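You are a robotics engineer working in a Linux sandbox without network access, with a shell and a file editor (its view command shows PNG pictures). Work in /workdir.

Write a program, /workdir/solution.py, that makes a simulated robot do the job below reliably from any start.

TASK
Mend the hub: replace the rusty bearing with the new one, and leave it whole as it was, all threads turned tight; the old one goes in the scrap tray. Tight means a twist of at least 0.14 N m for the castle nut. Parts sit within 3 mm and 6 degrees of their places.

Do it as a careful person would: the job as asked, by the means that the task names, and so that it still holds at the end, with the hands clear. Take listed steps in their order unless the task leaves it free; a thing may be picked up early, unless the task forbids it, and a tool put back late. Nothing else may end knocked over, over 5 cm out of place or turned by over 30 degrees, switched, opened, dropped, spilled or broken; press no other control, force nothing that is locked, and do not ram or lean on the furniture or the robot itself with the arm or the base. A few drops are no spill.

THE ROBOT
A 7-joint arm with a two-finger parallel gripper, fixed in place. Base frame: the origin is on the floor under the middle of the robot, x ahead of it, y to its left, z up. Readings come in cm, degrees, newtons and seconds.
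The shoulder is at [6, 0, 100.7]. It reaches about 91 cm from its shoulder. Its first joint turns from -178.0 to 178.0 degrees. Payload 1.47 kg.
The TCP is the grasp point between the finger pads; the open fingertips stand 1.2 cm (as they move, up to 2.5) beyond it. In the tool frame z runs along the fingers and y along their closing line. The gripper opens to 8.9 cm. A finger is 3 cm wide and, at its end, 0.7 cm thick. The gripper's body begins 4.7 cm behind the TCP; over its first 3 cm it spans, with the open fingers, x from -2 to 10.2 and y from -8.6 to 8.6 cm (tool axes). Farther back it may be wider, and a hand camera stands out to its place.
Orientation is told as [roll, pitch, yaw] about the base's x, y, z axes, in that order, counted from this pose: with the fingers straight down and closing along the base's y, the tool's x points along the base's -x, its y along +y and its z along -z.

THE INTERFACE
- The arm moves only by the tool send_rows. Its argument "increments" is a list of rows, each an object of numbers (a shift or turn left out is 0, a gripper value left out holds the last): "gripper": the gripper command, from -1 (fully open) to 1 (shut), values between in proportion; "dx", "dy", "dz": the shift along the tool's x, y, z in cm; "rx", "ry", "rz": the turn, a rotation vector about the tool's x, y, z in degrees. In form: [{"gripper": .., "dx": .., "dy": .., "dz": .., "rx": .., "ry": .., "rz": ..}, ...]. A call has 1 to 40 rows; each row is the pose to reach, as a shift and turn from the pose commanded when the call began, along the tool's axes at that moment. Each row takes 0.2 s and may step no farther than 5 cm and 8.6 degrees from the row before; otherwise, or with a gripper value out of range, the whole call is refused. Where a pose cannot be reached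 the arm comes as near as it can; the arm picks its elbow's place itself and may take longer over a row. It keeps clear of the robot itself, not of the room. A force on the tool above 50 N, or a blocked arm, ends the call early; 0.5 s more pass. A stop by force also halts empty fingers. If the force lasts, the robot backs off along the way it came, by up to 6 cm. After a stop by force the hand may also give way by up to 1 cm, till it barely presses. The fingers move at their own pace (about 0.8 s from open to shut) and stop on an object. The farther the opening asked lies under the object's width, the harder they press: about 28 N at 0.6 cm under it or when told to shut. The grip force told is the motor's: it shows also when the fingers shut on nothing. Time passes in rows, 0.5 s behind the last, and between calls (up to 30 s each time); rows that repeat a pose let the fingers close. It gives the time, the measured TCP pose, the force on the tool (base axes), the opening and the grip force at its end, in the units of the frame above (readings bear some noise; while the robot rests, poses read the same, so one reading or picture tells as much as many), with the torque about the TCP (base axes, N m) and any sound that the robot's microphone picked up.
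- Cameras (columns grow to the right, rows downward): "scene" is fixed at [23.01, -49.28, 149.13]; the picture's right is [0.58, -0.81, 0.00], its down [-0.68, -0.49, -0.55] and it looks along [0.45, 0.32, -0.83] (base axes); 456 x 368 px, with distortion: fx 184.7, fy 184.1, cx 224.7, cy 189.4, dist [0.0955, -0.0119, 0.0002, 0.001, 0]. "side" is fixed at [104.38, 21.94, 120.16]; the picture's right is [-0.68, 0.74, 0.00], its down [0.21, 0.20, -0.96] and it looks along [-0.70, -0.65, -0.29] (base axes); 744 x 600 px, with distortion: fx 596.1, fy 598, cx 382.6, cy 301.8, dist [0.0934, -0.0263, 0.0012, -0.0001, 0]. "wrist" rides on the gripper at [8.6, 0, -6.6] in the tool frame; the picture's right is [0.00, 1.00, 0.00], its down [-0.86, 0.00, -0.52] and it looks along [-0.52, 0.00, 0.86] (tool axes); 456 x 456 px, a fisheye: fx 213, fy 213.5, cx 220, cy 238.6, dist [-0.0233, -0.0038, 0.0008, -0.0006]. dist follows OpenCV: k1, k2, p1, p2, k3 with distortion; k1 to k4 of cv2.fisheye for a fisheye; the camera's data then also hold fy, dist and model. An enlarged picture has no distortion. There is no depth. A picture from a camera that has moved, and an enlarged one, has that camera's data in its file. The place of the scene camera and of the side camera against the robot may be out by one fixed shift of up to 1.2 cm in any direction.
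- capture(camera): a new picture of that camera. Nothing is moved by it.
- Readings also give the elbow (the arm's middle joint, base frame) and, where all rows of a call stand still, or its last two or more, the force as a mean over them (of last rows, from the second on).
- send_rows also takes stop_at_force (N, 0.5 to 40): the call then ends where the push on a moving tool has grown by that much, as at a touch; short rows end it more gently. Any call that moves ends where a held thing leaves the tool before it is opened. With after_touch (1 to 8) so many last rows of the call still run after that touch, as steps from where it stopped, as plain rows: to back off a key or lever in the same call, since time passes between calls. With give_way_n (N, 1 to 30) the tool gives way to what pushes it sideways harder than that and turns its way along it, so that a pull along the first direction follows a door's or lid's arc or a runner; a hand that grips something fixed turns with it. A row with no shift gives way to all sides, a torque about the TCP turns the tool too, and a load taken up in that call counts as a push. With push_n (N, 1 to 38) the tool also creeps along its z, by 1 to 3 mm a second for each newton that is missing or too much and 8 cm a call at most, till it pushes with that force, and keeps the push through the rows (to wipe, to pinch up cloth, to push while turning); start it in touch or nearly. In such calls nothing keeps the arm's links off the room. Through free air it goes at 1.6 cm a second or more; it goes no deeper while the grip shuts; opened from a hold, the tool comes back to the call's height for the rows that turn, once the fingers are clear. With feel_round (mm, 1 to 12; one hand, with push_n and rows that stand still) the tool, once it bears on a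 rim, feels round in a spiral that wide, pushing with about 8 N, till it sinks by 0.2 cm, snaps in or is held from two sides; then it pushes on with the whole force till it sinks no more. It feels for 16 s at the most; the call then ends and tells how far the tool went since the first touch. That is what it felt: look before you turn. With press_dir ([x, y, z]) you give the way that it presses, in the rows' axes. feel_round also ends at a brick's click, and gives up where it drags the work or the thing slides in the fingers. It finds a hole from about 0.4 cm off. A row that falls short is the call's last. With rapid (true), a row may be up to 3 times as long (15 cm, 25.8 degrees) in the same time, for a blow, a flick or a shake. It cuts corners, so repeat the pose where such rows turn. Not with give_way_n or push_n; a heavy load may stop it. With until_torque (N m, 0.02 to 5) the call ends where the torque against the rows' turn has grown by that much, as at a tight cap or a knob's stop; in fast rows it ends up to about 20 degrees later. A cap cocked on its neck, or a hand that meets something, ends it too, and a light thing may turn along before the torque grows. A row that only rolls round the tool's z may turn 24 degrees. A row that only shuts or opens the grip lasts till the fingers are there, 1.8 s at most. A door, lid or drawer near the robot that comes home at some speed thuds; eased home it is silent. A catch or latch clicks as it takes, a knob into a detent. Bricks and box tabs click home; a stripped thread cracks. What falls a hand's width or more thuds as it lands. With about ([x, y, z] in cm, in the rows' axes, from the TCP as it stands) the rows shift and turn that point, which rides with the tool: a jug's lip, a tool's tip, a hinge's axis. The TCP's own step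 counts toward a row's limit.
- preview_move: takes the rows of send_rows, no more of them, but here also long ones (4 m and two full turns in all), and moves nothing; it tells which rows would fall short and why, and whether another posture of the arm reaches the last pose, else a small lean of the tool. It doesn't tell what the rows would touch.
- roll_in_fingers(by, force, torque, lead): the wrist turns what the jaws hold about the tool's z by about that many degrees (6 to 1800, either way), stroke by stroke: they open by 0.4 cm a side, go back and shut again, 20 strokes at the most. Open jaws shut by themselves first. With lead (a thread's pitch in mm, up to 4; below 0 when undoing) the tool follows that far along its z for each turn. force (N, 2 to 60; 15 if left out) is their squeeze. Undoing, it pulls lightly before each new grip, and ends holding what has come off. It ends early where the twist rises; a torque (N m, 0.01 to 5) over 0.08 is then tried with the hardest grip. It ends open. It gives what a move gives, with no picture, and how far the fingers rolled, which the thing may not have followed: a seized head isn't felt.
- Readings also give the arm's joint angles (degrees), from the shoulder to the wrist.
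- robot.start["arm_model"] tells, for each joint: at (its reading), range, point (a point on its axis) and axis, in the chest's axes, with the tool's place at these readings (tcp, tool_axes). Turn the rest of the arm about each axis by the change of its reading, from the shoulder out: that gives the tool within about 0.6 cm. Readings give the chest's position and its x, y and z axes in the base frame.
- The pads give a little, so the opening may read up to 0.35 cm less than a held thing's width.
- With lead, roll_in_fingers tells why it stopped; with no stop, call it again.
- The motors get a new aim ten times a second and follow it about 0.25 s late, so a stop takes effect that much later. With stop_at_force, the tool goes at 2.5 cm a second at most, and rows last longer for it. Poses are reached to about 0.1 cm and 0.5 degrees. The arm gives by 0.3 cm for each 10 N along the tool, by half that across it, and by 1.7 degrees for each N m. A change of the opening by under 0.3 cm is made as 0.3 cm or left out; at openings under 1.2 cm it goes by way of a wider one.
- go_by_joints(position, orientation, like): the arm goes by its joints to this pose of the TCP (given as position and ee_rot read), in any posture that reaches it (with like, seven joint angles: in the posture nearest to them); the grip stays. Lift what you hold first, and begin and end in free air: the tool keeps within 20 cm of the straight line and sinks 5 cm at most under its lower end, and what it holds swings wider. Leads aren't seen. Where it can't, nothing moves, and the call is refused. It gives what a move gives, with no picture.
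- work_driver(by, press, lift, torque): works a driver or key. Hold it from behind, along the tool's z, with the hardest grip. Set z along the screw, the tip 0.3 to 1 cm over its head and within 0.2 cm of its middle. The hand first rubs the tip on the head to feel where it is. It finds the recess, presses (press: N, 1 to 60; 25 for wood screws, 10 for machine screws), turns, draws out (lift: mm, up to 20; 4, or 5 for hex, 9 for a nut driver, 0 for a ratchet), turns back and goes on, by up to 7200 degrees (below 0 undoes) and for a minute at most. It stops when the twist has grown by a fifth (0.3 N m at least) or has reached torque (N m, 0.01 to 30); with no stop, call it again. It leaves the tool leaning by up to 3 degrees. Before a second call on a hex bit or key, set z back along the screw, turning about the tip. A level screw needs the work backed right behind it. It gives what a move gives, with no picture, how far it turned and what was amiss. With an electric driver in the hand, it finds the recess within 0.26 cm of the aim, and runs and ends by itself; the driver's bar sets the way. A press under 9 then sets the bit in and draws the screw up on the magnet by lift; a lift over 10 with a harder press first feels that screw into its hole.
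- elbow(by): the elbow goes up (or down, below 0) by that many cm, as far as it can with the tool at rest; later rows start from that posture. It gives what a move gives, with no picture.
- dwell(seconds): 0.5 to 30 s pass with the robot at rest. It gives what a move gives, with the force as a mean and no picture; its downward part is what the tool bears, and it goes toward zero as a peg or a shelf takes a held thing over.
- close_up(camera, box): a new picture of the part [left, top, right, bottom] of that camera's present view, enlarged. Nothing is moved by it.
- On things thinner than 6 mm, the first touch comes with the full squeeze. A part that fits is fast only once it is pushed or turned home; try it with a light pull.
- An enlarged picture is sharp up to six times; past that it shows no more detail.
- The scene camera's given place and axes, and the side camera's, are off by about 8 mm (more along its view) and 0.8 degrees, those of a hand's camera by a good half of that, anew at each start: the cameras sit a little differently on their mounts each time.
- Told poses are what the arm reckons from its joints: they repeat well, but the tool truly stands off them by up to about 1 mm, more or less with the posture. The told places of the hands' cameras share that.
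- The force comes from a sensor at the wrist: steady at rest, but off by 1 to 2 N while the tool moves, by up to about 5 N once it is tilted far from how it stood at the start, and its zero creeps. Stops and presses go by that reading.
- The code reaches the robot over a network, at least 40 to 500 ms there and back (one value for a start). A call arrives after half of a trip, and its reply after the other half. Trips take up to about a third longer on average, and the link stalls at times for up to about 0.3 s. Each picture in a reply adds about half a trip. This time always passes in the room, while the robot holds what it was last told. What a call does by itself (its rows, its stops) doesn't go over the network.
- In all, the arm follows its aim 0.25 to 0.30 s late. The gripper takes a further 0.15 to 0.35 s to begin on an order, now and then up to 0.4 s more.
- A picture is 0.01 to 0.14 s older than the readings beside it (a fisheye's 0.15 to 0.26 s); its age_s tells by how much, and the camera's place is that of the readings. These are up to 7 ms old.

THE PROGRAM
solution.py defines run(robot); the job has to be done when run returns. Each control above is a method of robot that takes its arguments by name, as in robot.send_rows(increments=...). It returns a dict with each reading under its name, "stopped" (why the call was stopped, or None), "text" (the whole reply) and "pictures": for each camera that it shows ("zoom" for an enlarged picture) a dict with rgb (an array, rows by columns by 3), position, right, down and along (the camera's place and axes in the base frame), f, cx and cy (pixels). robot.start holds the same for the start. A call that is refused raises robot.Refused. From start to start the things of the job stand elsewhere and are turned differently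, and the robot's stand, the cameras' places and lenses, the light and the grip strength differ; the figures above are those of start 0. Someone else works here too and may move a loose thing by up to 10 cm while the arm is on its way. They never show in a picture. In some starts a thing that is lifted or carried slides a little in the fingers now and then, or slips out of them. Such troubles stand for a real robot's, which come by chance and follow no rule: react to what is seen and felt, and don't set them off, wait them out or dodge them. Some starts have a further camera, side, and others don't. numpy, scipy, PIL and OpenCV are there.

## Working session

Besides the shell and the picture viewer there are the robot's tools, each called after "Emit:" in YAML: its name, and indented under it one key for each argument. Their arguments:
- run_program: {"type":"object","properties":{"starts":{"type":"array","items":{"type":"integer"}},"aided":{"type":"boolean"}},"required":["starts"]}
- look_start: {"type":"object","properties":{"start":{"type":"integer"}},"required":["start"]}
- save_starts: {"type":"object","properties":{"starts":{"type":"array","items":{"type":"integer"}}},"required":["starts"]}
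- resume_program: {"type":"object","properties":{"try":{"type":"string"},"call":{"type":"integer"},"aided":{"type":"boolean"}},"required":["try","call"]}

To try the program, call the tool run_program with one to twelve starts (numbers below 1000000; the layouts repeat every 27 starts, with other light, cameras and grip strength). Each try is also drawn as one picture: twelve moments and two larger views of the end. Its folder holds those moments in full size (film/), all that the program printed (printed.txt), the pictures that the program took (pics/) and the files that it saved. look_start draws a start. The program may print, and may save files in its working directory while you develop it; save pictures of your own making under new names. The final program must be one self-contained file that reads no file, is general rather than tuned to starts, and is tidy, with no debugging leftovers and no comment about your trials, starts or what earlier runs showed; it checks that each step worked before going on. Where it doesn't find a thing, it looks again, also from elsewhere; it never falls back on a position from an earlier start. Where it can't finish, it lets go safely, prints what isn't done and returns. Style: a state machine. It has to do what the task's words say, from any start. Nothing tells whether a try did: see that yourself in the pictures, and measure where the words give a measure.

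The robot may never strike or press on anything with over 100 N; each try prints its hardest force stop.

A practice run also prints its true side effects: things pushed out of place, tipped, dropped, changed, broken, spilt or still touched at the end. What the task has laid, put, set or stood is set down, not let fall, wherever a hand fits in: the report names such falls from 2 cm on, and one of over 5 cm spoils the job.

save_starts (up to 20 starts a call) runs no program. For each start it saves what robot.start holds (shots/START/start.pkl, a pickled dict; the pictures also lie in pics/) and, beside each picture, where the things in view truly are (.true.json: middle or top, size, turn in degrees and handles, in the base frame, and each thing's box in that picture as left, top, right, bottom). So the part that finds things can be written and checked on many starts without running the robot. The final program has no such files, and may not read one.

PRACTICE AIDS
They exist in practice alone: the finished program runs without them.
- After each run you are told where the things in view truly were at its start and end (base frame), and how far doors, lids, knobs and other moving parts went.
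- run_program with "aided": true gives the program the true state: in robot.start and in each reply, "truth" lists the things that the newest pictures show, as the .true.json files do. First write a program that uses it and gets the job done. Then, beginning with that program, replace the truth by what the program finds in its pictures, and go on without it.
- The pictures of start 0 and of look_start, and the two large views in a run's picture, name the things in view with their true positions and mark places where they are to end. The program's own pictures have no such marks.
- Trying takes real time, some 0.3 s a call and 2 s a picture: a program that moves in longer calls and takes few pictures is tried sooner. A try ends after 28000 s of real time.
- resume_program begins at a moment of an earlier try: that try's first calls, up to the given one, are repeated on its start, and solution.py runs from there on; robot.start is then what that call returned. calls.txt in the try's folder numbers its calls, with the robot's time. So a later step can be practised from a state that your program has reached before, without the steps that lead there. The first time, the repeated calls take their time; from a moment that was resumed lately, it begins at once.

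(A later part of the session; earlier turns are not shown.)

```bash
cd /workdir; cat src/f_site.py
```

```text
# ----------------------------------------------------------------- looking

USUAL_BENCH_HEIGHT = 74.0
HUB_SEAT = 3.4
TRAVEL_HEIGHT = 18.0
LOOK_HEIGHT = 34.0

# Poses about the hub: (turn, tilt, back, aside, height).
CALIBRATION_POSES = ((0, 20, 25, 0, 34), (0, 50, 22, 0, 26), (65, 20, 12, -13, 27), (0, 30, 10, 0, 22),
                     (0, 0, 8.6, 0, 24), (-65, 20, 12, 13, 27))
SURVEY_POSES = ((-50, 20, 18, 20, 28), (0, 10, 25, 0, 30), (50, 20, 18, -20, 28), (0, 20, 8, 0, 30))
FURTHER_POSES = ((-30, 0, 6, 24, 24), (0, 0, 30, 16, 24), (0, 0, 30, -16, 24), (30, 0, 6, -24, 24))


class Site:
    """What the robot knows of the bench, and the looking that keeps it up to date."""

    def __init__(self, arm):
        self.arm = arm
        self.cap = Part('dust cap', CAP, 'steel', 9.3, 5.48, 1.1, 0.28)
        self.nut = Part('castle nut', NUT, 'black', 11.45, 2.4, 0.3, 0.14, period=60, phase=30)
        self.lock_washer = Part('toothed washer', LOCK_WASHER, 'blue', 11.2, 3.1, -0.3, 0.25, period=30,
                                lies=(0, 25), spares=(0.7,), makeshift=(-PINCH_TILT, 20))
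        self.washer = Part('spindle washer', WASHER, 'brass', 10.9, 3.84, -0.2, 0.25,
                           lies=(0, 25), spares=(0.7,), makeshift=(-PINCH_TILT, 20))
        self.outer_bearing = Part('outer bearing', OUTER_BEARING, 'steel', 9.2, 3.9, 0.9, 0.3, touch=6.0)
        self.hub = Hub('hub', HUB, 'green', HUB_SEAT, 5.47, 3.0, 0.22, period=90,
                       lies=(0, 20, 40, 70, 110, 131, 155, 180), makeshift=(0, 25, 52), touch=7.0)
        self.old_bearing = Part('rusty bearing', BEARING, 'rust', 3.4, 4.45, 0.15, 0.2, faces=(1, -1))
        self.new_bearing = Part('new bearing', BEARING, 'steel', 3.4, 4.45, 0.15, 0.33, touch=6.0)
        self.parts = [self.cap, self.nut, self.lock_washer, self.washer, self.outer_bearing, self.hub,
                      self.old_bearing, self.new_bearing]
        self.bench = None
        self.bench_rgb = None
        self.heading = None
        self.views = []
        self.first_views = []   # of the bench before anything was moved
        self.axis_sightings = collections.defaultdict(list)     # by the tilt of the hand

    # -- what is known

    def on_spindle(self, part):
        return part.pose is not None and part.pose.tilt < 45 and apart(part.pose.origin, self.bench.foot) < 0.6

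    def above_seat(self, part):
        return part.pose.origin[2] - self.bench.z - part.seat

    def seated(self, part):
        return self.on_spindle(part) and -0.5 < self.above_seat(part) < 0.35

    def seat_pose(self, part, yaw=0.0):
        return Pose(self.bench.foot + part.seat * UP, turn(yaw * UP))

    def placed(self, but=None):
        """Shapes and poses of what is known; a part is left out with all that shares its axis."""
        placed = [(SPINDLE, Pose(self.bench.foot))] + [(p.shape, p.pose) for p in self.parts if p.pose and p is not but]
        if self.hub.pose:
            placed.append((RIDERS, self.hub.pose))
        return [item for item in placed if not (but and but.pose and apart(item[1].origin, but.pose.origin) < 0.6)]

    # -- getting about

    def travel(self, position, axes):
        """Go up to where nothing is in the way, across, and down again with care."""
        arm, safe = self.arm, self.bench.z + TRAVEL_HEIGHT
        if apart(arm.position, position) > 1.0 or np.linalg.norm(arm.way_to(position, axes)[1]) > 10:
            if arm.position[2] < safe - 0.1:
                arm.move(at_height(arm.position, safe), step=2.5)
            arm.move(at_height(position, max(position[2], safe)), axes)
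        else:
            arm.move(at_height(position, max(position[2], arm.position[2])), axes)
        if arm.position[2] > position[2] + 0.1 and arm.sink(position[2], guard=6, slow=0):
            raise Trouble('something is in the way')

    def pose_about(self, point, turned, tilt, back, aside, height):
        position = point - back * toward(self.heading) + aside * toward(self.heading + 90)
        return at_height(position, self.bench.z + height), attitude(self.heading + turned, tilt)

    def tour(self, poses):
        """Go to each of these poses about the hub that the arm can reach."""
        for about in poses:
            pose = self.pose_about(self.bench.foot, *about)
            if apart(pose[0], self.arm.shoulder) > NEAREST and self.arm.can_reach([pose]):
                self.travel(*pose)
                yield pose

    def go_home(self):
        """Stand back from the hub with the elbow up and the wrist unwound."""
        arm, home = self.arm, self.pose_about(self.bench.foot, *CALIBRATION_POSES[0])
        self.travel(at_height(arm.position, max(arm.position[2], self.bench.z + TRAVEL_HEIGHT)), arm.axes)
        with contextlib.suppress(OutOfReach):
            self.travel(home[0], arm.axes)
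        arm.go_by_joints(*home)

    def straighten_arm(self):
        if max(abs(self.arm.joints[2]), abs(self.arm.joints[4])) > 45:
            self.go_home()

    # -- the hub, the camera and the bench

    def hub_guesses(self):
        """Green patches in the pictures at hand, then in pictures from all round."""
        arm = self.arm
        views = [View(p) for name, p in arm.robot.start['pictures'].items() if name != 'wrist'] + [arm.first_view]
        yield from self.green_patches(views)
        for heading in (0, -45, -90, -135, 45, 90, 135):
            arm.go_by_joints(at_height(arm.shoulder + 38 * toward(heading), USUAL_BENCH_HEIGHT + 38),
                             attitude(heading, 35))
            yield from self.green_patches([arm.wide_view()])

    def green_patches(self, views):
        points = grid(at_height(self.arm.shoulder, USUAL_BENCH_HEIGHT + HUB_SEAT + FLANGE_TOP), 80, 1.0)
        share = sum(colour_share([v], 'green', np.median(v.rgb[v.rgb.max(2) > 25], 0), points) for v in views)
        found = patches(share / len(views), points, HUB.radius, 0.12)
        return [point for point, _ in found if 30 < apart(point, self.arm.shoulder) < 76][:2]

    def find_hub(self):
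        arm = self.arm
        for guess in self.hub_guesses():
            azimuth = heading_of(guess - arm.shoulder)
            arm.go_by_joints(at_height(guess - 22 * toward(azimuth), USUAL_BENCH_HEIGHT + LOOK_HEIGHT),
                             attitude(azimuth, 35))
            for flange in self.green_patches([arm.wide_view()]):
                view = arm.close_view(flange, 11)
                pose = self.fit_capped_hub([view], Pose(flange - FLANGE_TOP * UP), across(view, flange, 2.0, 3.0))
                pose = fit_turned([view], HUB, pose, level(0.1), self.hub.period, [(CAP, self.cap_on(pose))])
                if pose.score > self.hub.least_score:
                    return self.set_hub(pose)
        raise Trouble('the hub was not found')

    def cap_on(self, hub_pose):
        return Pose(hub_pose.origin + (self.cap.seat - HUB_SEAT) * UP)

    def fit_capped_hub(self, views, pose, freedoms):
        for _ in range(2):
            pose = fit(views, HUB, pose, freedoms, [(CAP, self.cap_on(pose))])
            freedoms = 0.4 * np.array(freedoms)
        return pose

    def set_hub(self, pose):
        azimuth = heading_of(pose.origin - self.arm.shoulder)
        self.heading = azimuth + wrap(pose.yaw - azimuth, 90)
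        self.bench = Bench(pose.origin - HUB_SEAT * UP)
        self.hub.pose = self.seat_pose(self.hub, self.heading)
        self.cap.pose = self.seat_pose(self.cap)
        for part in self.parts:
            part.last_seen = self.bench.foot

    def calibrate(self):
        """Learn how the wrist camera sits on its mount from views of the flange from all sides."""
        arm, hub = self.arm, self.hub.pose
        flange = hub.point(FLANGE_TOP * UP)
        arm.mount_error = np.zeros(6)
        close, sightings, self.views = [], [], []
        for _ in self.tour(CALIBRATION_POSES):
            view = arm.close_view(flange, 9)
            pose = self.fit_capped_hub([view], hub, across(view, flange, 1.5, 1.2) + spins(3 * UP))
            if pose.score > self.hub.least_score:
                close.append(view)
                sightings.append(pose.point(FLANGE_TOP * UP))
            self.views.append(arm.wide_view())
        if len(close) < 5:
            raise Trouble('too few views show the hub')
        error, flange, miss = mount_error(close, sightings)
        if miss > 0.12:
            raise Trouble('the views of the hub do not agree')
        arm.mount_error = error
        for view in close + self.views:
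            view.remount(error)
        pose = self.fit_capped_hub(close, Pose(flange - FLANGE_TOP * UP, hub.axes), spins(3 * UP))
        self.set_hub(pose)

    def survey(self, poses=SURVEY_POSES, keep=False):
        """Look over the bench and map what stands on it."""
        bench = self.bench
        self.views = self.views if keep else []
        self.views += [self.arm.wide_view() for _ in self.tour(poses)]
        near = grid(bench.foot - 10 * toward(self.heading), 20, 2.0)
        self.bench_rgb = np.median(np.vstack([v.sample(v.rgb, near)[v.shows(near)] for v in self.views]), 0)
        bench.carve(self.views, self.bench_rgb)
        self.see_tray(self.views)
        for part in self.parts:
            if part.pose:
                self.note(part, part.pose)

    def see_tray(self, views):
        """Find the red tray in these views; tells if they show it whole."""
        bench = self.bench
        share = colour_share(views, 'red', self.bench_rgb, bench.points + 0.8 * TRAY_RIM * UP)
        red = cv2.morphologyEx((share > 0.6).astype(np.uint8), cv2.MORPH_OPEN, disc(0.5, bench.CELL))
        count, labels = cv2.connectedComponents(red)
        for label in range(1, count):
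            middle, size, angle = cv2.minAreaRect(bench.points[labels == label][:, :2].astype(np.float32))
            if np.all(np.abs(sorted(size, reverse=True) - TRAY_SIZE) < 2.2):
                bench.tray = Pose([*middle, bench.z], turn((angle + 90 * (size[0] < size[1])) * UP))
                bench.forget(bench.in_tray(bench.points, 1.5))
                return True
        return False

    def see_tray_again(self):
        """Make sure of the tray's place."""
        for pose in itertools.islice(self.viewpoints(self.bench.tray.origin - 4 * toward(self.heading)), 2):
            self.travel(*pose)
            if self.see_tray([self.arm.wide_view()]):
                return
        self.survey()
        if not self.see_tray(self.views):
            raise Trouble('the scrap tray was not found')

    def see_axis(self, tilt=0.0):
        """Measure the spindle's axis from above, with the hand as it will work there."""
        arm, bench = self.arm, self.bench
        back = max((attitude(0, tilt) @ CAMERA_PLACE)[0], 6.5)
        self.straighten_arm()
        self.travel(*self.pose_about(bench.foot, 0, tilt, back, 0, TRAVEL_HEIGHT))
        view = arm.close_view(bench.foot + SPINDLE.height * UP, 2.5)
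        pose = fit([view], SPINDLE, Pose(bench.foot), level(0.2))
        if pose.score < 0.2:
            raise Trouble('the spindle cannot be made out')
        self.axis_sightings[tilt].append(pose.origin)
        bench.foot = np.median(self.axis_sightings[tilt], axis=0)

    # -- the parts

    def note(self, part, pose):
        part.pose, part.last_seen = pose, pose.origin
        self.bench.forget(self.bench.distances(part.middle(pose)) <= part.shape.radius + 1.5)

    def recognise(self, part, pose, views):
        """Take a fitted pose for the part's if the edges and the colour bear it out; tells if they do."""
        part.pose = None
        twin = any(p.pose and p.shape is part.shape and apart(p.pose.origin, pose.origin) < 1 for p in self.parts)
        if twin or pose.score < part.least_score:
            return False
        mirroring = part.colour == 'steel' and pose.score > 1.5 * part.least_score
        shares = [colour_share([v], part.colour, self.bench_rgb, silhouette(v, part.shape, pose)).mean() for v in views]
        if mirroring or min(shares) > 0.25:
            self.note(part, pose)
        return part.pose is not None

    def look(self, part, guess, reach=0.8):
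        """Look at the place where the part should be; tells if it is there."""
        view = self.arm.close_view(part.middle(guess), part.shape.radius + reach + 1)
        part.pose, period = guess, part.period
        if not self.on_spindle(part):
            freedoms, others = level(reach), self.placed(but=part)
            if 12 < guess.tilt < 168:
                freedoms, period = freedoms + spins(8 * UP), 0
        elif part in (self.cap, self.hub):
            freedoms, others = level(0.2) + slides(reach * UP), []
        else:
            spindle = Pose(self.bench.foot)
            if part.shape is not BEARING:   # the tip in the same picture is the better measure of the axis
                spindle = fit([view], SPINDLE, spindle, level(0.35))
            guess = Pose(at_height(spindle.origin, guess.origin[2]), guess.axes)
            reach *= min(1.0, apart(view.eye, guess.origin) / 6)    # straight from above, height does not show
            freedoms, others = slides(0.15 * view.hand[1][:, 1], reach * UP), [(SPINDLE, spindle)]
        return self.recognise(part, fit_turned([view], part.shape, guess, freedoms, period, others), [view])

    def viewpoints(self, point):
        """Free poses from which a place is seen, each from another side."""
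        grown = self.bench.grown(self.placed())
        for turned, tilt, back in ((0, 0, -2), (80, 0, -2), (-80, 0, -2), (0, 35, 14), (60, 35, 14), (-60, 35, 14),
                                   (0, 55, 25), (0, -10, -6)):
            heading = self.heading + turned
            pose = at_height(point - back * toward(heading), self.bench.z + TRAVEL_HEIGHT), attitude(heading, tilt)
            if (apart(pose[0], self.arm.shoulder) > NEAREST and self.bench.room(grown, *pose, FULL_OPENING) >= 1
                    and self.arm.can_reach([pose])):
                yield pose

    def look_from_above(self, part, guess):
        """Go and look at the place where the part should be, from a second side too if need be."""
        for pose in itertools.islice(self.viewpoints(part.middle(guess)), 2):
            self.travel(*pose)
            if self.look(part, guess):
                return True
        return False

    def examine(self, part, place):
        """Look at a place from two sides; tells if the part lies there, whichever way."""
        views = []
        for pose in itertools.islice(self.viewpoints(place), 2):
            self.travel(*pose)
            views.append(self.arm.close_view(place + part.shape.height / 2 * UP, part.shape.radius + 3))
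        if not views:
            return False
        others, rough = self.placed(), []
        for tilt in part.lies:
            step = 20 if 45 < tilt < 135 else 45
            headings = range(0, 360, step) if tilt % 180 else range(0, int(part.period) or 1, 15)
            freedoms = level(1.5) + slides(0.5 * UP) + spins(8 * UP)
            spun = {0, part.period / 2} if tilt % 180 else {0}
            poses = (part.resting(tilt, place, heading, spin) for heading in headings for spin in spun)
            rough.append(best_of(fit(views, part.shape, pose, freedoms, others) for pose in poses))
        for reach, rise in ((0.5, 0.5), (0.2, 0.2), (0.15, 0.02)):
            freedoms = level(reach) + slides(rise * UP) + spins(*(25 * reach * np.eye(3)))
            rough = [fit(views, part.shape, part.not_below(pose, self.bench.z), freedoms, others) for pose in rough]
        return self.recognise(part, best_of(rough), views)

    def ground(self):
        """The places on which a dropped part may lie."""
        bench = self.bench
        points = bench.points + np.minimum(bench.heights([]), TRAY_FLOOR)[..., None] * UP
        if self.hub.pose:
            points[bench.distances(self.hub.pose.origin) < HUB.radius, 2] = self.hub.pose.origin[2] + FLANGE_TOP
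        return points

    def likely_places(self, part, colour):
        """Where the survey shows a new patch of the part's size in this colour, the most likely first."""
        bench, points = self.bench, self.ground()
        now, before = (colour_share(views, colour, self.bench_rgb, points + part.shape.height / 2 * UP)
                       for views in (self.views, self.first_views))
        known = [p for p in self.parts if p.pose and p is not self.hub]
        places = [(point, strength - apart(point, part.last_seen) / 150) for point, strength in
                  patches(now * (1 - 0.7 * before), points, part.shape.radius, 0.15)
                  if apart(point, bench.foot) > 2 and bench.clutter[bench.cells(point)] < 8 + 2 * part.shape.radius
                  and all(apart(point, p.pose.origin) > p.shape.radius for p in known)]
        return [point for point, _ in sorted(places, key=lambda place: -place[1])]

    def search(self, part):
        """Find a part wherever it lies: on the spindle, on the hub, in the tray or on the bench."""
        part.pose = None
        if apart(part.last_seen, self.bench.foot) < 4:
            if self.look_from_above(part, self.seat_pose(part).moved(np.r_[0.3 * UP, 0, 0, 0])):
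                return
        elif self.examine(part, self.ground()[self.bench.cells(part.last_seen)]):
            return
        self.survey()
        self.comb(part)

    def comb(self, part):
        """Examine the places that the survey suggests; failing those, survey further out."""
        tried = []
        for further, colour in ((False, part.colour), (True, part.colour), (False, 'thing')):
            if further:
                self.survey(FURTHER_POSES, keep=True)
            fresh = [p for p in self.likely_places(part, colour) if all(apart(p, t) > 1.5 for t in tried)]
            for place in fresh[:4]:
                tried.append(place)
                if self.examine(part, place):
                    return
        raise Trouble(f'the {part.name} was not found')
```

```bash
cd /workdir; cat src/d_bench.py; cat src/b_shapes.py
```

```text
# ------------------------------------------------------------------- parts

LEAST_TILT, MOST_TILT = -12.0, 58.0     # of the hand near the bench
PINCH_TILT = 6.0                        # the pads' corners get a better hold of a washer than their ends


@dataclasses.dataclass(eq=False)
class Part:
    """A loose part, how it is gripped and what is known of it."""

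    name: str
    shape: Shape
    colour: str
    seat: float             # height of its underside over the bench when it is mounted
    width: float            # opening of the fingers that hold it
    grip_height: float      # height of the fingertips over its underside; below 0 they feel for what it lies on
    least_score: float      # a fit below this is something else
    period: float = 0.0     # it looks the same after this turn; 0 for a round part
    phase: float = 0.0      # heading, from its yaw, that suits the fingers
    lies: tuple = (0, 25, 50, 68, 83, 90, 97, 114, 135, 158, 180)   # tilts about which it may come to rest
    spares: tuple = (1.6, 0.8)      # how much wider than it the fingers may open
    makeshift: tuple = (0, 25, 45)  # tilts of the hand that will do to move it elsewhere
    touch: float = 3.0      # force that tells that it has been set down
    faces: tuple = (1,)     # which ways up it may be laid down
    pose: Pose = None
    last_seen: np.ndarray = None

    @property
    def thin(self):
        return self.grip_height < 0

    def middle(self, pose):
        return pose.point(self.shape.height / 2 * UP)

    def lowest(self, pose):
        return float(pose.point(self.shape.hull)[:, 2].min())

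    def highest(self, pose):
        return float(pose.point(self.shape.hull)[:, 2].max())

    def not_below(self, pose, z):
        return pose.moved(np.r_[max(z - self.lowest(pose), 0) * UP, 0, 0, 0])

    def resting(self, tilt, place, heading=0.0, spin=0.0):
        """Its pose when it lies on a place, spun about its axis and with its top tilted toward the heading."""
        pose = Pose(np.zeros(3), turn(heading * UP) @ turn([0, tilt, 0]) @ turn(spin * UP))
        return Pose(place - at_height(self.middle(pose), self.lowest(pose)), pose.axes)

    def upright(self, pose):
        return pose.tilt < 45

    def levelness(self, axes):
        return max(face * axes[2, 2] for face in self.faces)

    def on_side(self, pose):
        return not self.upright(pose) and pose.tilt < 135

    def span(self, pose, heading):
        """How wide it stands between the open fingers."""
        return float(np.ptp(pose.point(self.shape.hull) @ toward(heading + 90))) if self.on_side(pose) else self.width

    def grip_width(self, pose, heading):
        """How wide it is once the pads have squared it up, by its faces or by its rim."""
        return self.shape.height if abs(toward(heading + 90) @ pose.axes[:, 2]) > 0.7 else self.width

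    def grip_pose(self, pose, heading, tilt):
        """Where the hand takes it: by the pads' corner if the hand is or will be slanted."""
        axes, middle = attitude(heading, tilt), self.middle(pose)
        s, c = axes[2, 0], -axes[2, 2]
        offset = -min(1.05, 0.6 * self.shape.radius) if tilt > 0 or not self.upright(pose) else 0.0
        if self.thin:
            offset = -1.2 * np.sign(tilt)
        tips = middle[2] - self.shape.height / 2 + (self.grip_height if self.upright(pose) else 0.2)
        if self.on_side(pose):
            tips = self.lowest(pose) + 0.2
        depth = fingertip(self.grip_width(pose, heading)) + (tips - middle[2] + offset * s + 1.5 * abs(s)) / c
        return middle - axes @ [offset, 0, depth], axes

    def ways(self, ahead, tilt):
        """Headings and tilts of the hand at which it can be taken, each with what speaks against it."""
        pose = self.pose
        if self.on_side(pose):
            crowns = [heading_of(face * pose.axes[:, 2]) for face in self.faces]
            return ([way for crown in crowns for way in ((crown, LEAST_TILT, 0), (crown + 180, MOST_TILT - 4, 0.8))]
                    + [(crowns[0] + a, t, 2) for a in range(0, 360, 90) for t in self.makeshift])
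        headings = (pose.yaw + self.phase if self.period else ahead) + np.arange(0, 360, self.period or 15)
        wanted = tilt if self.levelness(pose.axes) > 0 else LEAST_TILT
        askew = 4 * np.abs([toward(h + 90) @ pose.axes[:, 2] for h in headings])
        return [(h, t, a + 2 * (t != wanted)) for h, a in zip(headings, askew) for t in {wanted, *self.makeshift}]


class Hub(Part):
    """It is taken by its nose, also when it leans on something; once fallen over, it has to be tipped back."""

    def upright(self, pose):
        return pose.tilt < 70

    def ways(self, ahead, tilt):
        ways = super().ways(ahead, tilt) if self.upright(self.pose) else []
        return [(h, t, drawback + 12 * (1 + attitude(h, t)[:, 2] @ self.pose.axes[:, 2])) for h, t, drawback in ways]

    def flange_grips(self, rim):
        """Poses of the hand that take the flange by its faces, between the studs and toward this side of its rim."""
        pose, axis = self.pose, self.pose.axes[:, 2]
        spokes = [pose.axes @ toward(a) for a in range(0, 360, 90)]
        tips = [pose.point((FLANGE_FOOT + FLANGE_TOP) / 2 * UP) + 4.1 * spoke for spoke in spokes if spoke @ rim > 0.6]
        backs = [turn(lean * axis) @ rim for lean in (0, 30, -30)]
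        return [(tip + fingertip(0) * back, np.column_stack([np.cross(back, y), y, -back]))
                for back in backs for tip in tips for y in (axis, -axis)]


# ------------------------------------------------------------- bench model

class Bench:
    """How high things stand around the spindle, seen from above."""

    CELL = 0.5
    MARGINS = (0.0, 0.5, 1.0, 1.5)

    def __init__(self, foot):
        self.z = foot[2]
        self.foot = foot
        self.points = grid(foot, 44, self.CELL)
        self.clutter = np.zeros(self.points.shape[:2], np.float32)
        self.tray = None

    def cells(self, points):
        index = np.round((points[..., :2] - self.points[0, 0, :2]) / self.CELL).astype(int)
        index = np.clip(index, 0, len(self.clutter) - 1)
        return index[..., 0], index[..., 1]

    def distances(self, middle):
        return np.linalg.norm(self.points[..., :2] - middle[:2], axis=-1)

    def carve(self, views, bench_rgb):
        """A place is free from that height on where some view shows bare bench through it."""
        masks = [colour_mask(view, 'thing', bench_rgb) for view in views]
        filled = np.ones(self.clutter.shape, bool)
        self.clutter[:] = 0
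        for height in (0.3, *range(1, 10), *range(10, 30, 2)):
            points = self.points[filled][None] + height * UP
            free = sum(view.shows(points) & (view.sample(mask, points) < 0.5) for view, mask in zip(views, masks))
            filled[filled] = free[0] == 0
            self.clutter[filled] = height + 0.7
            if not filled.any():
                break
        self.clutter = cv2.morphologyEx(self.clutter, cv2.MORPH_CLOSE, disc(1.0, self.CELL))
        self.clutter[(self.distances(self.foot) <= PLATE_REACH) & (self.clutter > 0)] = PLATE_HEIGHT
        self.clutter[self.distances(self.foot) <= BLOCK_REACH] = BLOCK_HEIGHT

    def seen_bare(self, place):
        """Whether the bench goes on around a place: beyond its edge, nothing shows bare bench."""
        return np.mean(self.clutter[self.distances(place) < 4] < 8) > 0.9

    def in_tray(self, points, margin=0.0):
        return np.all(np.abs(self.tray.local(points)[..., :2]) <= TRAY_SIZE / 2 + margin, axis=-1)

    def pinches_tray(self, position, axes, opening):
        """Whether fingers that close here would take the tray's wall between them."""
        sweep = (-1.4, 0, 1.4), np.linspace(-0.5, 0.5, 9) * opening, fingertip(opening) - np.arange(3)
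        points = position + np.array(list(itertools.product(*sweep))) @ axes.T
        inside = self.in_tray(points[points[:, 2] < self.z + TRAY_RIM], -0.15)
        return inside.any() and not inside.all()

    def clearance(self, taken):
        """How far each place lies from those that are taken."""
        return cv2.distanceTransform((~taken).astype(np.uint8), cv2.DIST_L2, 5) * self.CELL

    def forget(self, where):
        """Take something that is known by its shape out of the clutter."""
        self.clutter[where & (self.distances(self.foot) > PLATE_REACH - 0.5)] = 0

    def heights(self, placed):
        """The clutter with the tray and these (shape, pose) pairs standing on it."""
        heights = self.clutter.copy()
        if self.tray:
            heights[self.in_tray(self.points, 0.1)] = TRAY_RIM
            heights[self.in_tray(self.points, -0.5)] = TRAY_FLOOR
        for shape, pose in placed:
            for middle, radius in shape.discs:
                top = pose.point(middle)[2] - self.z + radius * math.sin(math.radians(pose.tilt))
                covered = self.distances(pose.point(middle)) <= radius + 0.1
                heights[covered] = np.maximum(heights[covered], top)
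        return heights

    def grown(self, placed):
        """The heights, widened by each of the margins."""
        heights = self.heights(placed)
        return [cv2.dilate(heights, disc(margin, self.CELL)) for margin in self.MARGINS]

    def underside(self, position, axes, opening):
        """How low the hand hangs over each place."""
        points = position + hand_points(round(opening, 1)) @ axes.T
        lowest = np.full(self.clutter.shape, 99, np.float32)
        np.minimum.at(lowest, self.cells(points), points[:, 2] - self.z)
        return lowest

    def room(self, grown, position, axes, opening):
        """The widest margin that the hand keeps from everything; below 0, the more so the more it is in the way."""
        lowest = self.underside(position, axes, opening)
        overlaps = [np.maximum(heights - lowest, 0)[heights > 0].sum() for heights in grown]
        kept = [margin for margin, overlap in zip(self.MARGINS, overlaps) if overlap == 0]
        return max(kept, default=-1 - math.log1p(overlaps[0]))


# ------------------------------------------------------------------ shapes

def fingertip(width):
    """How far the fingertips stand beyond the TCP."""
    return float(np.interp(width, [0, 2, 4, 5, 6, 7, 8.9], [2.45, 2.5, 2.4, 2.27, 2.08, 1.84, 1.2]))


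def hand_boxes(width, margin=0.0):
    """The hand as boxes in the tool's axes; the wrist and the camera come last."""
    half, tip = width / 2, fingertip(width)
    boxes = []
    for x, y, z in ((1.5, (half, half + 0.75), (tip - 1.2, tip)),
                    (1.6, (half, half + 1.5), (tip - 4.0, tip - 1.2)),
                    (1.5, (half - 0.3, half + 2.4), (-3.2, tip - 4.0)),
                    (1.2, (min(half, 2.0), half + 3.6), (-4.6, -3.2)),
                    (0.8, (5.0, min(half + 4.9, 8.6)), (-8.0, -4.2))):
        boxes += [([-x, y[0], z[0]], [x, y[1], z[1]]), ([-x, -y[1], z[0]], [x, -y[0], z[1]])]
    boxes += [([-2.7, -5.4, -8.0], [2.7, 5.4, -4.55]), ([-3.6, -5.4, -15.0], [3.6, 5.4, -8.0]),
              ([-5.7, -2.5, -12.6], [-3.0, 2.5, -7.2]), ([-4.5, -4.5, -24.0], [4.5, 4.5, -15.0]),
              ([7.0, -1.6, -10.5], [11.0, 1.6, -4.7])]
    return [(np.array(low) - margin, np.array(high) + margin) for low, high in boxes]


@functools.lru_cache(maxsize=None)
def hand_points(width):
    """Points that fill the hand."""
    boxes = [np.meshgrid(*(np.linspace(a, b, int((b - a) / 0.6) + 2) for a, b in zip(low, high)))
             for low, high in hand_boxes(width)]
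    return np.vstack([np.stack(box, axis=-1).reshape(-1, 3) for box in boxes])


class Shape:
    """A turned part: its outline as (radius, height) corners, and which of them show as rings.

    Walls are the pairs of corners whose sides show. Studs are (ring radius, radius, foot, top).
    """

    def __init__(self, outline, rings, walls=(), studs=None):
        self.outline = np.array(outline, float)
        self.radius, self.height = self.outline.max(0)
        self.bore = self.outline[:, 0].min()
        self.walls = [self.outline[list(pair)] for pair in walls]
        self.studs = studs
        self.solid = np.zeros((int(self.height * 50) + 3, int(self.radius * 50) + 3), np.uint8)
        cv2.fillPoly(self.solid, [np.round(self.outline * 50).astype(np.int32)], 1)
        self.solid = cv2.erode(self.solid, np.ones((3, 3), np.uint8))
        circles = [(np.array([0, 0, h]), r) for r, h in self.outline[list(rings)]]
        if studs:
            circles += [(studs[0] * toward(a) + studs[3] * UP, studs[1] * 0.8) for a in (45, 135, 225, 315)]
        self.points, self.directions = map(np.vstack, zip(*(self.ring(*c) for c in circles)))
        self.discs = circles
        self.hull = np.vstack([self.ring(h * UP, r)[0] for r, h in self.outline])

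    @staticmethod
    def ring(middle, radius):
        spokes = np.array([toward(a) for a in np.linspace(0, 360, int(16 + 18 * radius), endpoint=False)])
        return middle + radius * spokes, np.cross(UP, spokes)

    @staticmethod
    def line(a, b):
        steps = np.linspace(0.1, 0.9, max(2, int(np.linalg.norm(b - a) / 0.2)))[:, None]
        return a + steps * (b - a), np.tile(unit(b - a), (len(steps), 1))

    def contains(self, points):
        r = (np.hypot(points[..., 0], points[..., 1]) * 50 + 0.5).astype(int)
        h = np.floor(points[..., 2] * 50 + 0.5).astype(int)
        rows, columns = self.solid.shape
        inside = (h > 0) & (self.solid[np.clip(h, 0, rows - 1), np.minimum(r, columns - 1)] > 0)
        if self.studs:
            ring, radius, foot, top = self.studs
            off = np.abs(points[..., :2]) - ring * math.sqrt(0.5)
            inside |= ((np.hypot(off[..., 0], off[..., 1]) < radius) & (points[..., 2] > foot)
                       & (points[..., 2] < top - 0.03))
        return inside

    def hides(self, points, eye):
        """Which points the shape covers, seen from the eye (all in the shape's frame)."""
        rays = unit(eye - points)
        nearest = np.einsum('ij,ij->i', self.height / 2 * UP - points, rays)[:, None]
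        span = math.hypot(self.radius, self.height / 2)
        steps = np.linspace(0, 1, 70) ** 1.5 * np.minimum(2 * span, np.maximum(nearest + span, 0))
        steps += np.maximum(nearest - span, 0.06)
        return self.contains(points[:, None] + steps[..., None] * rays[:, None]).any(1)

    def edges(self, eye):
        parts = [(self.points, self.directions)]
        for (r0, h0), (r1, h1) in self.walls:
            lean = (r0 + (r1 - r0) / (h1 - h0) * (eye[2] - h0)) / (math.hypot(*eye[:2]) + 1e-9)
            for side in (-1, 1) if abs(lean) < 0.9 else ():
                spoke = toward(heading_of(eye) + side * math.degrees(math.acos(lean)))
                parts.append(self.line(r0 * spoke + h0 * UP, r1 * spoke + h1 * UP))
        points, directions = map(np.vstack, zip(*parts))
        seen = ~self.hides(points, eye)
        return points[seen], directions[seen]


class Stamped(Shape):
    """A flat part with a round hole: slabs of (corners, foot, top) that stand on one another."""

    def __init__(self, slabs, bore):
        self.radius = max(np.linalg.norm(corners, axis=1).max() for corners, _, _ in slabs)
        self.height, self.bore, self.walls = slabs[-1][2], bore, ()
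        self.tops = np.zeros((201, 201), np.float32)
        parts = [self.ring(h * UP, bore) for h in (0, slabs[0][2])]
        for corners, foot, top in slabs:
            cv2.fillPoly(self.tops, [np.round(corners[:, :2] * 50 + 100).astype(np.int32)], top)
            for a, b in zip(corners, np.roll(corners, 1, axis=0)):
                parts.append(self.line(a + top * UP, b + top * UP))
                if top - foot > 0.4:
                    parts.append(self.line(a + foot * UP, a + top * UP))
                if top - foot > 0.8:
                    parts.append(self.line(a + foot * UP, b + foot * UP))
        cv2.circle(self.tops, (100, 100), round(bore * 50), 0, -1)
        self.tops = cv2.erode(self.tops, np.ones((3, 3), np.uint8))
        self.points, self.directions = map(np.vstack, zip(*parts))
        self.discs = [(self.height * UP, self.radius)]
        self.hull = self.points

    def contains(self, points):
        x, y = (np.clip(points[..., i] * 50 + 100.5, 0, 200).astype(int) for i in (0, 1))
        return (points[..., 2] > 0.02) & (points[..., 2] < self.tops[y, x] - 0.02)


def castle_nut():
    slabs = [(np.array([1.385 * toward(a) for a in range(30, 390, 60)]), 0, 1.07)]
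    tooth = np.array([[0.88, -0.265, 0], [1.12, -0.265, 0], [1.12, 0.265, 0], [0.88, 0.265, 0]])
    return Stamped(slabs + [(tooth @ turn(a * UP), 1.07, 1.58) for a in range(0, 360, 60)], 0.87)


def toothed_washer():
    tooth = ((1.31, -13), (1.57, -2), (1.57, 2), (1.31, 13))
    return Stamped([(np.array([r * toward(a + b) for a in range(0, 360, 30) for r, b in tooth]), 0, 0.2)], 0.84)


CAP = Shape([(2.55, 0), (2.78, 0), (2.78, 0.15), (2.68, 0.2), (2.49, 4.1), (1.5, 4.3), (0, 4.4), (0, 4.25),
             (2.4, 3.95)], rings=(0, 1, 2, 4), walls=[(3, 4)])
NUT = castle_nut()
LOCK_WASHER = toothed_washer()
WASHER = Shape([(0.85, 0), (1.92, 0), (1.92, 0.3), (0.85, 0.3)], rings=(1, 2, 3))
OUTER_BEARING = Shape([(1.1, 0), (1.56, 0), (1.56, 0.09), (1.78, 0.09), (1.96, 1.5), (1.96, 1.65), (1.76, 1.65),
                       (1.76, 1.7), (1.0, 1.7), (1.0, 0.1)], rings=(0, 1, 3, 5, 7, 8), walls=[(3, 4)])
BEARING = Shape([(1.29, 0), (2.27, 0), (2.27, 0.15), (2.09, 1.51), (1.88, 1.51), (1.88, 1.6), (1.29, 1.6)],
                rings=(0, 1, 3, 5, 6), walls=[(2, 3)])
HUB = Shape([(2.42, 0), (2.74, 0), (2.74, 1.45), (6.17, 1.45), (6.17, 2.2), (2.74, 2.2), (2.74, 5.9), (2.5, 5.9),
             (2.5, 6.5), (2.08, 6.5)], rings=(0, 1, 3, 4, 6, 9), walls=[(1, 2), (5, 6)], studs=(4.99, 0.52, 2.2, 4.5))
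FLANGE_FOOT, FLANGE_TOP = HUB.outline[3:5, 1]
NOSE_RADIUS = HUB.outline[8, 0]
RIDERS = Shape([(0.85, 5.8), (1.97, 5.8), (1.97, 8.0), (0.85, 8.0)], rings=(2,))  # what rides in the hub
SPINDLE = Shape([(0, 0), (1.7, 0), (1.7, 3.4), (1.24, 3.4), (1.24, 5.2), (0.98, 7.5), (0.98, 10.1), (0.8, 10.25),
                 (0.8, 12.8), (0.66, 12.95), (0, 12.95)], rings=(8, 9), walls=[(7, 8)])
THREAD_PITCH = 1.5  # mm
PLATE_REACH, PLATE_HEIGHT = 9.0, 0.8
BLOCK_REACH, BLOCK_HEIGHT = 2.9, 2.6
TRAY_SIZE, TRAY_RIM, TRAY_FLOOR = np.array([13.0, 11.0]), 3.0, 0.4
```

```bash
cd /workdir; cat dev/h_tray.py; cat dev/tail.py; cat dev/pr.sh dev/lg.sh dev/ed.py; ls; ls runs 2>/dev/null | tail -20
```

```text
TRIALS = 6
trace(Hands, 'drag_clear')
ST = dict(n=0, rng=None, troubles=[], t0=0, before=None, tray=None)
_print = print
def print(*a):
    s = str(a[0]); log('PRINT', s)
    if s.startswith('Trouble'): ST['troubles'].append(s.split(':', 1)[1].strip().replace('the ', '').replace('rusty bearing', '').replace('fingers ', '')[:22])
    elif s.startswith('Not done'): report('FAILED')
def look_truth(job):
    job.arm.robot.capture(camera='scene'); job.arm.wide_view()
    return dict(TRUTH['rusty bearing']), dict(TRUTH['scrap'])
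def report(word):
    job = J[0]; b, t = look_truth(job)
    if ST['before']:
        b0, t0 = ST['before']; loc = Pose([*t0['top'][:2], 74], turn(t0['yaw'] * UP)).local(np.array(b0['centre']))
        gap = np.linalg.norm(np.maximum(np.abs(loc[:2]) - TRAY_SIZE / 2, 0))
        builtins.print('%d gap %.1f tilt %d: %s %ds tray %.1f/%d %s' % (ST['n'], gap, b0['tilt'], word, job.arm.reply['t'] - ST['t0'], apart(t['top'], np.array(t0['top'])), wrap(t['yaw'] - t0['yaw']), ','.join(ST['troubles'])))
    ST['troubles'] = []
_drag = Hands.drag_clear
def drag(self, part): ST['troubles'].append('DRAG'); return _drag(self, part)
Hands.drag_clear = drag
def stage(self):
    site, arm, hands, old, bench = self.site, self.arm, self.hands, self.site.old_bearing, self.site.bench
    rng = ST['rng'] = ST['rng'] or np.random.default_rng(int(arm.first_view.rgb.sum()))
    report('ok')
    ST['before'] = None
    if ST['n'] == TRIALS: return 'done'
    ST['n'] += 1
    hands.failed_ways, hands.misses = [], collections.Counter()
    for _ in range(4):
        try: hands.pick(old); break
        except Trouble as t:
            log('STAGE TROUBLE', t); self.recover(t)
    else:
        builtins.print('stage pick failed'); return 'done'
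    grown = bench.grown(site.placed())
    for _ in range(600):
        side = rng.integers(4); n = bench.tray.axes @ toward(90 * side); along = np.cross(UP, n)
        place = bench.tray.origin + n * (TRAY_SIZE[side % 2] / 2 + rng.uniform(1.0, 2.4)) + along * rng.uniform(-6, 6)
        if apart(place, bench.foot) > apart(bench.tray.origin, bench.foot) + 3 or apart(place, bench.foot) < 5: continue
        pose = hands.hand_pose(place + rng.uniform(0.3, 1.5) * UP, site.heading + rng.uniform(-100, 100), rng.uniform(45, 66))
        ring = Pose(pose[0] + pose[1] @ hands.grasp.origin, pose[1] @ hands.grasp.axes).point(old.shape.hull)
        if bench.in_tray(ring, 0.15).any(): place = place + (3.2 + bench.z - ring[bench.in_tray(ring, 0.15)][:, 2].min()).clip(0, 9) * UP; pose = (pose[0] + (place[2] - bench.z) * UP, pose[1])
        if bench.room(grown, *pose, 6.5) >= 0.5 and apart(pose[0], arm.shoulder) < 62 and hands.reachable(*pose): break
    else:
        builtins.print('no stage place'); return 'done'
    arm.move(at_height(arm.position, bench.z + 22)); arm.move(at_height(pose[0], bench.z + 22), pose[1]); arm.sink(pose[0][2], 5, slow=0)
    hands.lose(); arm.set_opening(6.5); arm.robot.dwell(seconds=3)
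    hands.let_go(); site.go_home()
    ST['before'], ST['t0'] = look_truth(self), arm.reply['t']
    log('STAGED', ST['n'], ST['before'])
    FAILS.clear()
    return 'scrap_old_bearing'
Job.seat_new_bearing = stage
FAILS = collections.Counter()
_C = collections.Counter
def jrun(self):
    state = 'find_hub'
    while state != 'done':
        try: state = getattr(self, state)()
        except (Trouble, self.robot.Refused) as trouble:
            print(f'Trouble with {self.STEPS[state]}: {trouble}')
            FAILS[state] += 1; self.recover(trouble)
            if FAILS[state] == ATTEMPTS: return print('Not done')
Job.run = jrun


# ================= development only
import re, time, pickle, builtins, traceback
DEV = dict(drop=None, save=True)
#OPTIONS
LOG = open('log.txt', 'w')
def log(*a): builtins.print(*a, file=LOG, flush=True)
def print(*a):
    log('PRINT', *a); builtins.print(*a)
np.set_printoptions(precision=2, suppress=True, linewidth=200)
TRUTH, SHOTS, J = {}, [], [None]
TN = {id(CAP): ['dust cap'], id(NUT): ['castle nut'], id(HUB): ['flanged hub body'], id(BEARING): ['rusty bearing', 'new bearing'],
      id(WASHER): ['spindle washer'], id(LOCK_WASHER): ['toothed lock washer'], id(OUTER_BEARING): ['outer bearing']}
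SN = {id(CAP): 'cap', id(NUT): 'nut', id(HUB): 'hub', id(BEARING): 'brg', id(WASHER): 'washer', id(LOCK_WASHER): 'lock', id(OUTER_BEARING): 'outer', id(SPINDLE): 'spindle'}
def short(r):
    t = r['text'].replace('\n', ' | ')
    t = re.sub(r'\| (chest position|chest axes|elbow|joints allow|picture)[^|]*', '', t)
    t = re.sub(r"the force on the tool changed by as much as was asked[^|]*", 'TOUCH', t)
    for a, b in (('position:', 'p'), ('ee_rot:', 'r'), ('wrist_force:', 'F'), ('wrist_torque:', 'T'), ('grip_width:', 'w'), ('finger_force:', 'ff'), ('mean force:', 'mF'), ('joint angles:', 'j'), (', ', ','), (' | ', ' ')): t = t.replace(a, b)
    return t
class Spy:
    def __init__(s, robot): s.r = robot; s.start = robot.start; s.Refused = robot.Refused; s.take(robot.start)
    def take(s, r):
        for t in r.get('truth') or []: TRUTH[t['name']] = t
    def __getattr__(s, name):
        def call(**kw):
            try: r = getattr(s.r, name)(**kw)
            except s.Refused as e:
                log('  REFUSED', name, e); raise
            s.take(r)
            if name == 'preview_move':
                if 'fall short' in r['text']: log('  preview:', r['text'][:160].replace('\n', ' '))
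            elif name not in ('capture', 'close_up', 'dwell'):
                log('  ' + name[:4], len(kw.get('increments', [])), kw.get('stop_at_force', ''), short(r), ('miss %s' % (np.array(r['position']) - J[0].arm.position - J[0].arm.axes @ [kw['increments'][-1].get(k, 0) for k in ('dx', 'dy', 'dz')]) if name == 'send_rows' and not r['stopped'] else ''))
            return r
        return call
def err(shape, pose):
    c = pose.point(shape.height / 2 * UP)
    ts = [TRUTH[n] for n in TN.get(id(shape), []) if n in TRUTH]
    if not ts: return ''
    t = min(ts, key=lambda t: np.linalg.norm(c - t['centre']))
    return 'err %s true tilt %s yaw %s' % (c - t['centre'], t['tilt'], t['yaw'])
_fit = fit
_best = best_of
def best_of(poses):
    p = _best(poses); note_fit('best', *p.dev, p); return p
def fit(views, shape, pose, freedoms, others=(), rounds=4):
    p = _fit(views, shape, pose, freedoms, others, rounds)
    who = traceback.extract_stack(limit=2)[0].name
    p.dev = (views, shape, pose, others)
    if who != '<genexpr>': note_fit(who, *p.dev, p)
    return p
def note_fit(who, views, shape, pose, others, p):
    log('    fit', who, SN[id(shape)], 's %.3f' % p.score, p.origin, 'moved', p.origin - pose.origin, 'tilt %.0f yaw %.0f' % (p.tilt, p.yaw), err(shape, p), '#%d' % getattr(views[0], 'n', -1))
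    for v in views: v.fits = getattr(v, 'fits', []) + [(shape, p, others)]
def wrap_view(name):
    f = getattr(Arm, name)
    def g(self, *a):
        [o.edge_maps.clear() for o in SHOTS[-8:]]; v = f(self, *a); v.n = len(SHOTS); v.tag = STATE[0]; v.truth = dict(TRUTH); SHOTS.append(v); return v
    setattr(Arm, name, g)
STATE = ['start']
wrap_view('close_view'); wrap_view('wide_view')
def trace(cls, name):
    f = getattr(cls, name)
    def g(self, *a, **k):
        if cls is Job and name in Job.STEPS: STATE[0] = name
        show = lambda x: x.name if isinstance(x, Part) else ('Pose%s' % x.origin if isinstance(x, Pose) else ('[%d]' % len(x) if isinstance(x, list) else ('' if callable(x) else str(x)[:60])))
        log('STATE' if cls is Job else ' >', name, *map(show, a), 't', J[0].arm.reply['t'] if J[0] else '')
        r = f(self, *a, **k)
        if name in ('choose_way', 'choose_place', 'descend', 'see_tray', 'likely_places', 'examine'): log(' <', name, r if name != 'likely_places' else np.array(r[:6]).round(1).tolist())
        if name == 'see_tray' and r: log('   tray', self.bench.tray.origin, self.bench.tray.yaw, TRUTH.get('scrap'))
        if name in ('calibrate', 'see_axis'): log('   foot', self.bench.foot, 'heading', self.heading, 'mount', self.arm.mount_error)
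        return r
    setattr(cls, name, g)
for n in list(Job.STEPS) + ['recover']: trace(Job, n)
for n in 'calibrate survey see_tray see_axis search examine likely_places go_home look_from_above'.split(): trace(Site, n)
for n in 'choose_way straddle pick lift descend release choose_place mount let_go'.split(): trace(Hands, n)
#HOOKS
def dump(job):
    ims = []
    for v in SHOTS:
        im = v.rgb.copy(); fits = getattr(v, 'fits', [])
        s = 300 / im.shape[0]; im = cv2.resize(im, None, fx=s, fy=s, interpolation=cv2.INTER_AREA)
        for sh in {id(f[0]) for f in fits}:
            shape, p, o = max((f for f in fits if id(f[0]) == sh), key=lambda f: f[1].score)
            for u, w in (v.project(visible_edges(v, shape, p, o)[0]) + 0.5) * s - 0.5: cv2.circle(im, (int(u * 16), int(w * 16)), 10, (255, 0, 255), -1, cv2.LINE_AA, 4)
        cv2.putText(im, '%d %s %s' % (v.n, v.tag, '%.2f' % max(f[1].score for f in fits) if fits else ''), (3, 13), 0, 0.42, (0, 255, 255), 1)
        ims.append(cv2.imencode('.jpg', im[:, :, ::-1])[1].tobytes())
    data = dict(ims=ims)
    if job.site.bench: data.update(heights=job.site.bench.heights(job.site.placed()), foot=job.site.bench.foot, heading=job.site.heading, bench_rgb=job.site.bench_rgb)
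    if DEV['save']:
        data['views'] = [dict(png=cv2.imencode('.jpg', v.rgb, [cv2.IMWRITE_JPEG_QUALITY, 97, cv2.IMWRITE_JPEG_SAMPLING_FACTOR, cv2.IMWRITE_JPEG_SAMPLING_FACTOR_444])[1].tobytes(), tag=v.tag, truth=v.truth,
                              fits=[(SN[id(sh)], p.origin, p.axes, p.score) for sh, p, o in getattr(v, 'fits', [])],
                              state={k: x for k, x in v.__dict__.items() if k not in ('rgb', 'lab', 'edge_maps', 'fits', 'truth')}) for v in SHOTS]
    pickle.dump(data, open('shots.pkl', 'wb'))
def run(robot):
    t0 = time.process_time()
    job = J[0] = Job(Spy(robot))
    try: job.run()
    except Exception:
        log(traceback.format_exc()); builtins.print(traceback.format_exc()[-600:])
    import resource; log('END rss', resource.getrusage(0).ru_maxrss // 1024, 't', job.arm.reply['t'], 'cpu', round(time.process_time() - t0), 'views', len(SHOTS))
    dump(job)
#!/bin/bash
# pr.sh run k before after [exclude]: lines round the k-th PRINT
n=$(grep -n PRINT /workdir/runs/$1/log.txt | sed -n "$2p" | cut -d: -f1)
a=$((n-$3)); [ $a -lt 1 ] && a=1
sed -n "$a,$((n+$4))p" /workdir/runs/$1/log.txt | grep -Ev "${5:-xxxx}" | sed -E 's/true tilt/tt/; s/np.float64//g; s/([0-9]\.[0-9]{2})[0-9]+/\1/g; s/ mF \[[^]]*\]//; s/ T \[[^]]*\]//; s/ miss.*//; s/ ff [0-9.]*//; s/\(1 is at the shoulder\)//; s/ +/ /g' | ( [ -n "$J" ] && sed -E 's/ F \[[^]]*\]//' || sed -E 's/ j \[[^]]*\]//' ) | cut -c1-${W:-170} | uniq
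#!/bin/bash
# lg.sh run from-regex to-regex [exclude]
awk -v a="$2" -v b="$3" '$0~a{p=1} p{print} p&&$0~b&&!($0~a){exit}' /workdir/runs/$1/log.txt | grep -Ev "${4:-^  send}" | sed -E 's/true tilt/tt/; s/np.float64//g; s/([0-9]\.[0-9]{3})[0-9]+/\1/g; s/ j \[[^]]*\]//; s/ +/ /g' | cut -c1-${W:-170}
def ed(name, *pairs):
    import glob
    p = name if name.startswith('/') else glob.glob(f'/workdir/src/{name}*')[0]
    s = open(p).read()
    for a, b in zip(pairs[::2], pairs[1::2]):
        if isinstance(a, tuple):
            i = s.index(a[0]); j = s.index(a[1], i) if a[1] else len(s); s = s[:i] + b + s[j:]
        else:
            assert s.count(a) == 1, (s.count(a), a)
            s = s.replace(a, b)
    open(p, 'w').write(s)
build.py
dev
pics
runs
shots
solution.py
src
start0
061_start132
061_start135
063_start132
064_start135
065_start0
065_start1
065_start2
065_start20
065_start24
065_start3
065_start5
065_start7
066_start17
066_start22
066_start27
066_start28
066_start30
066_start32
066_start6
066_start9
```

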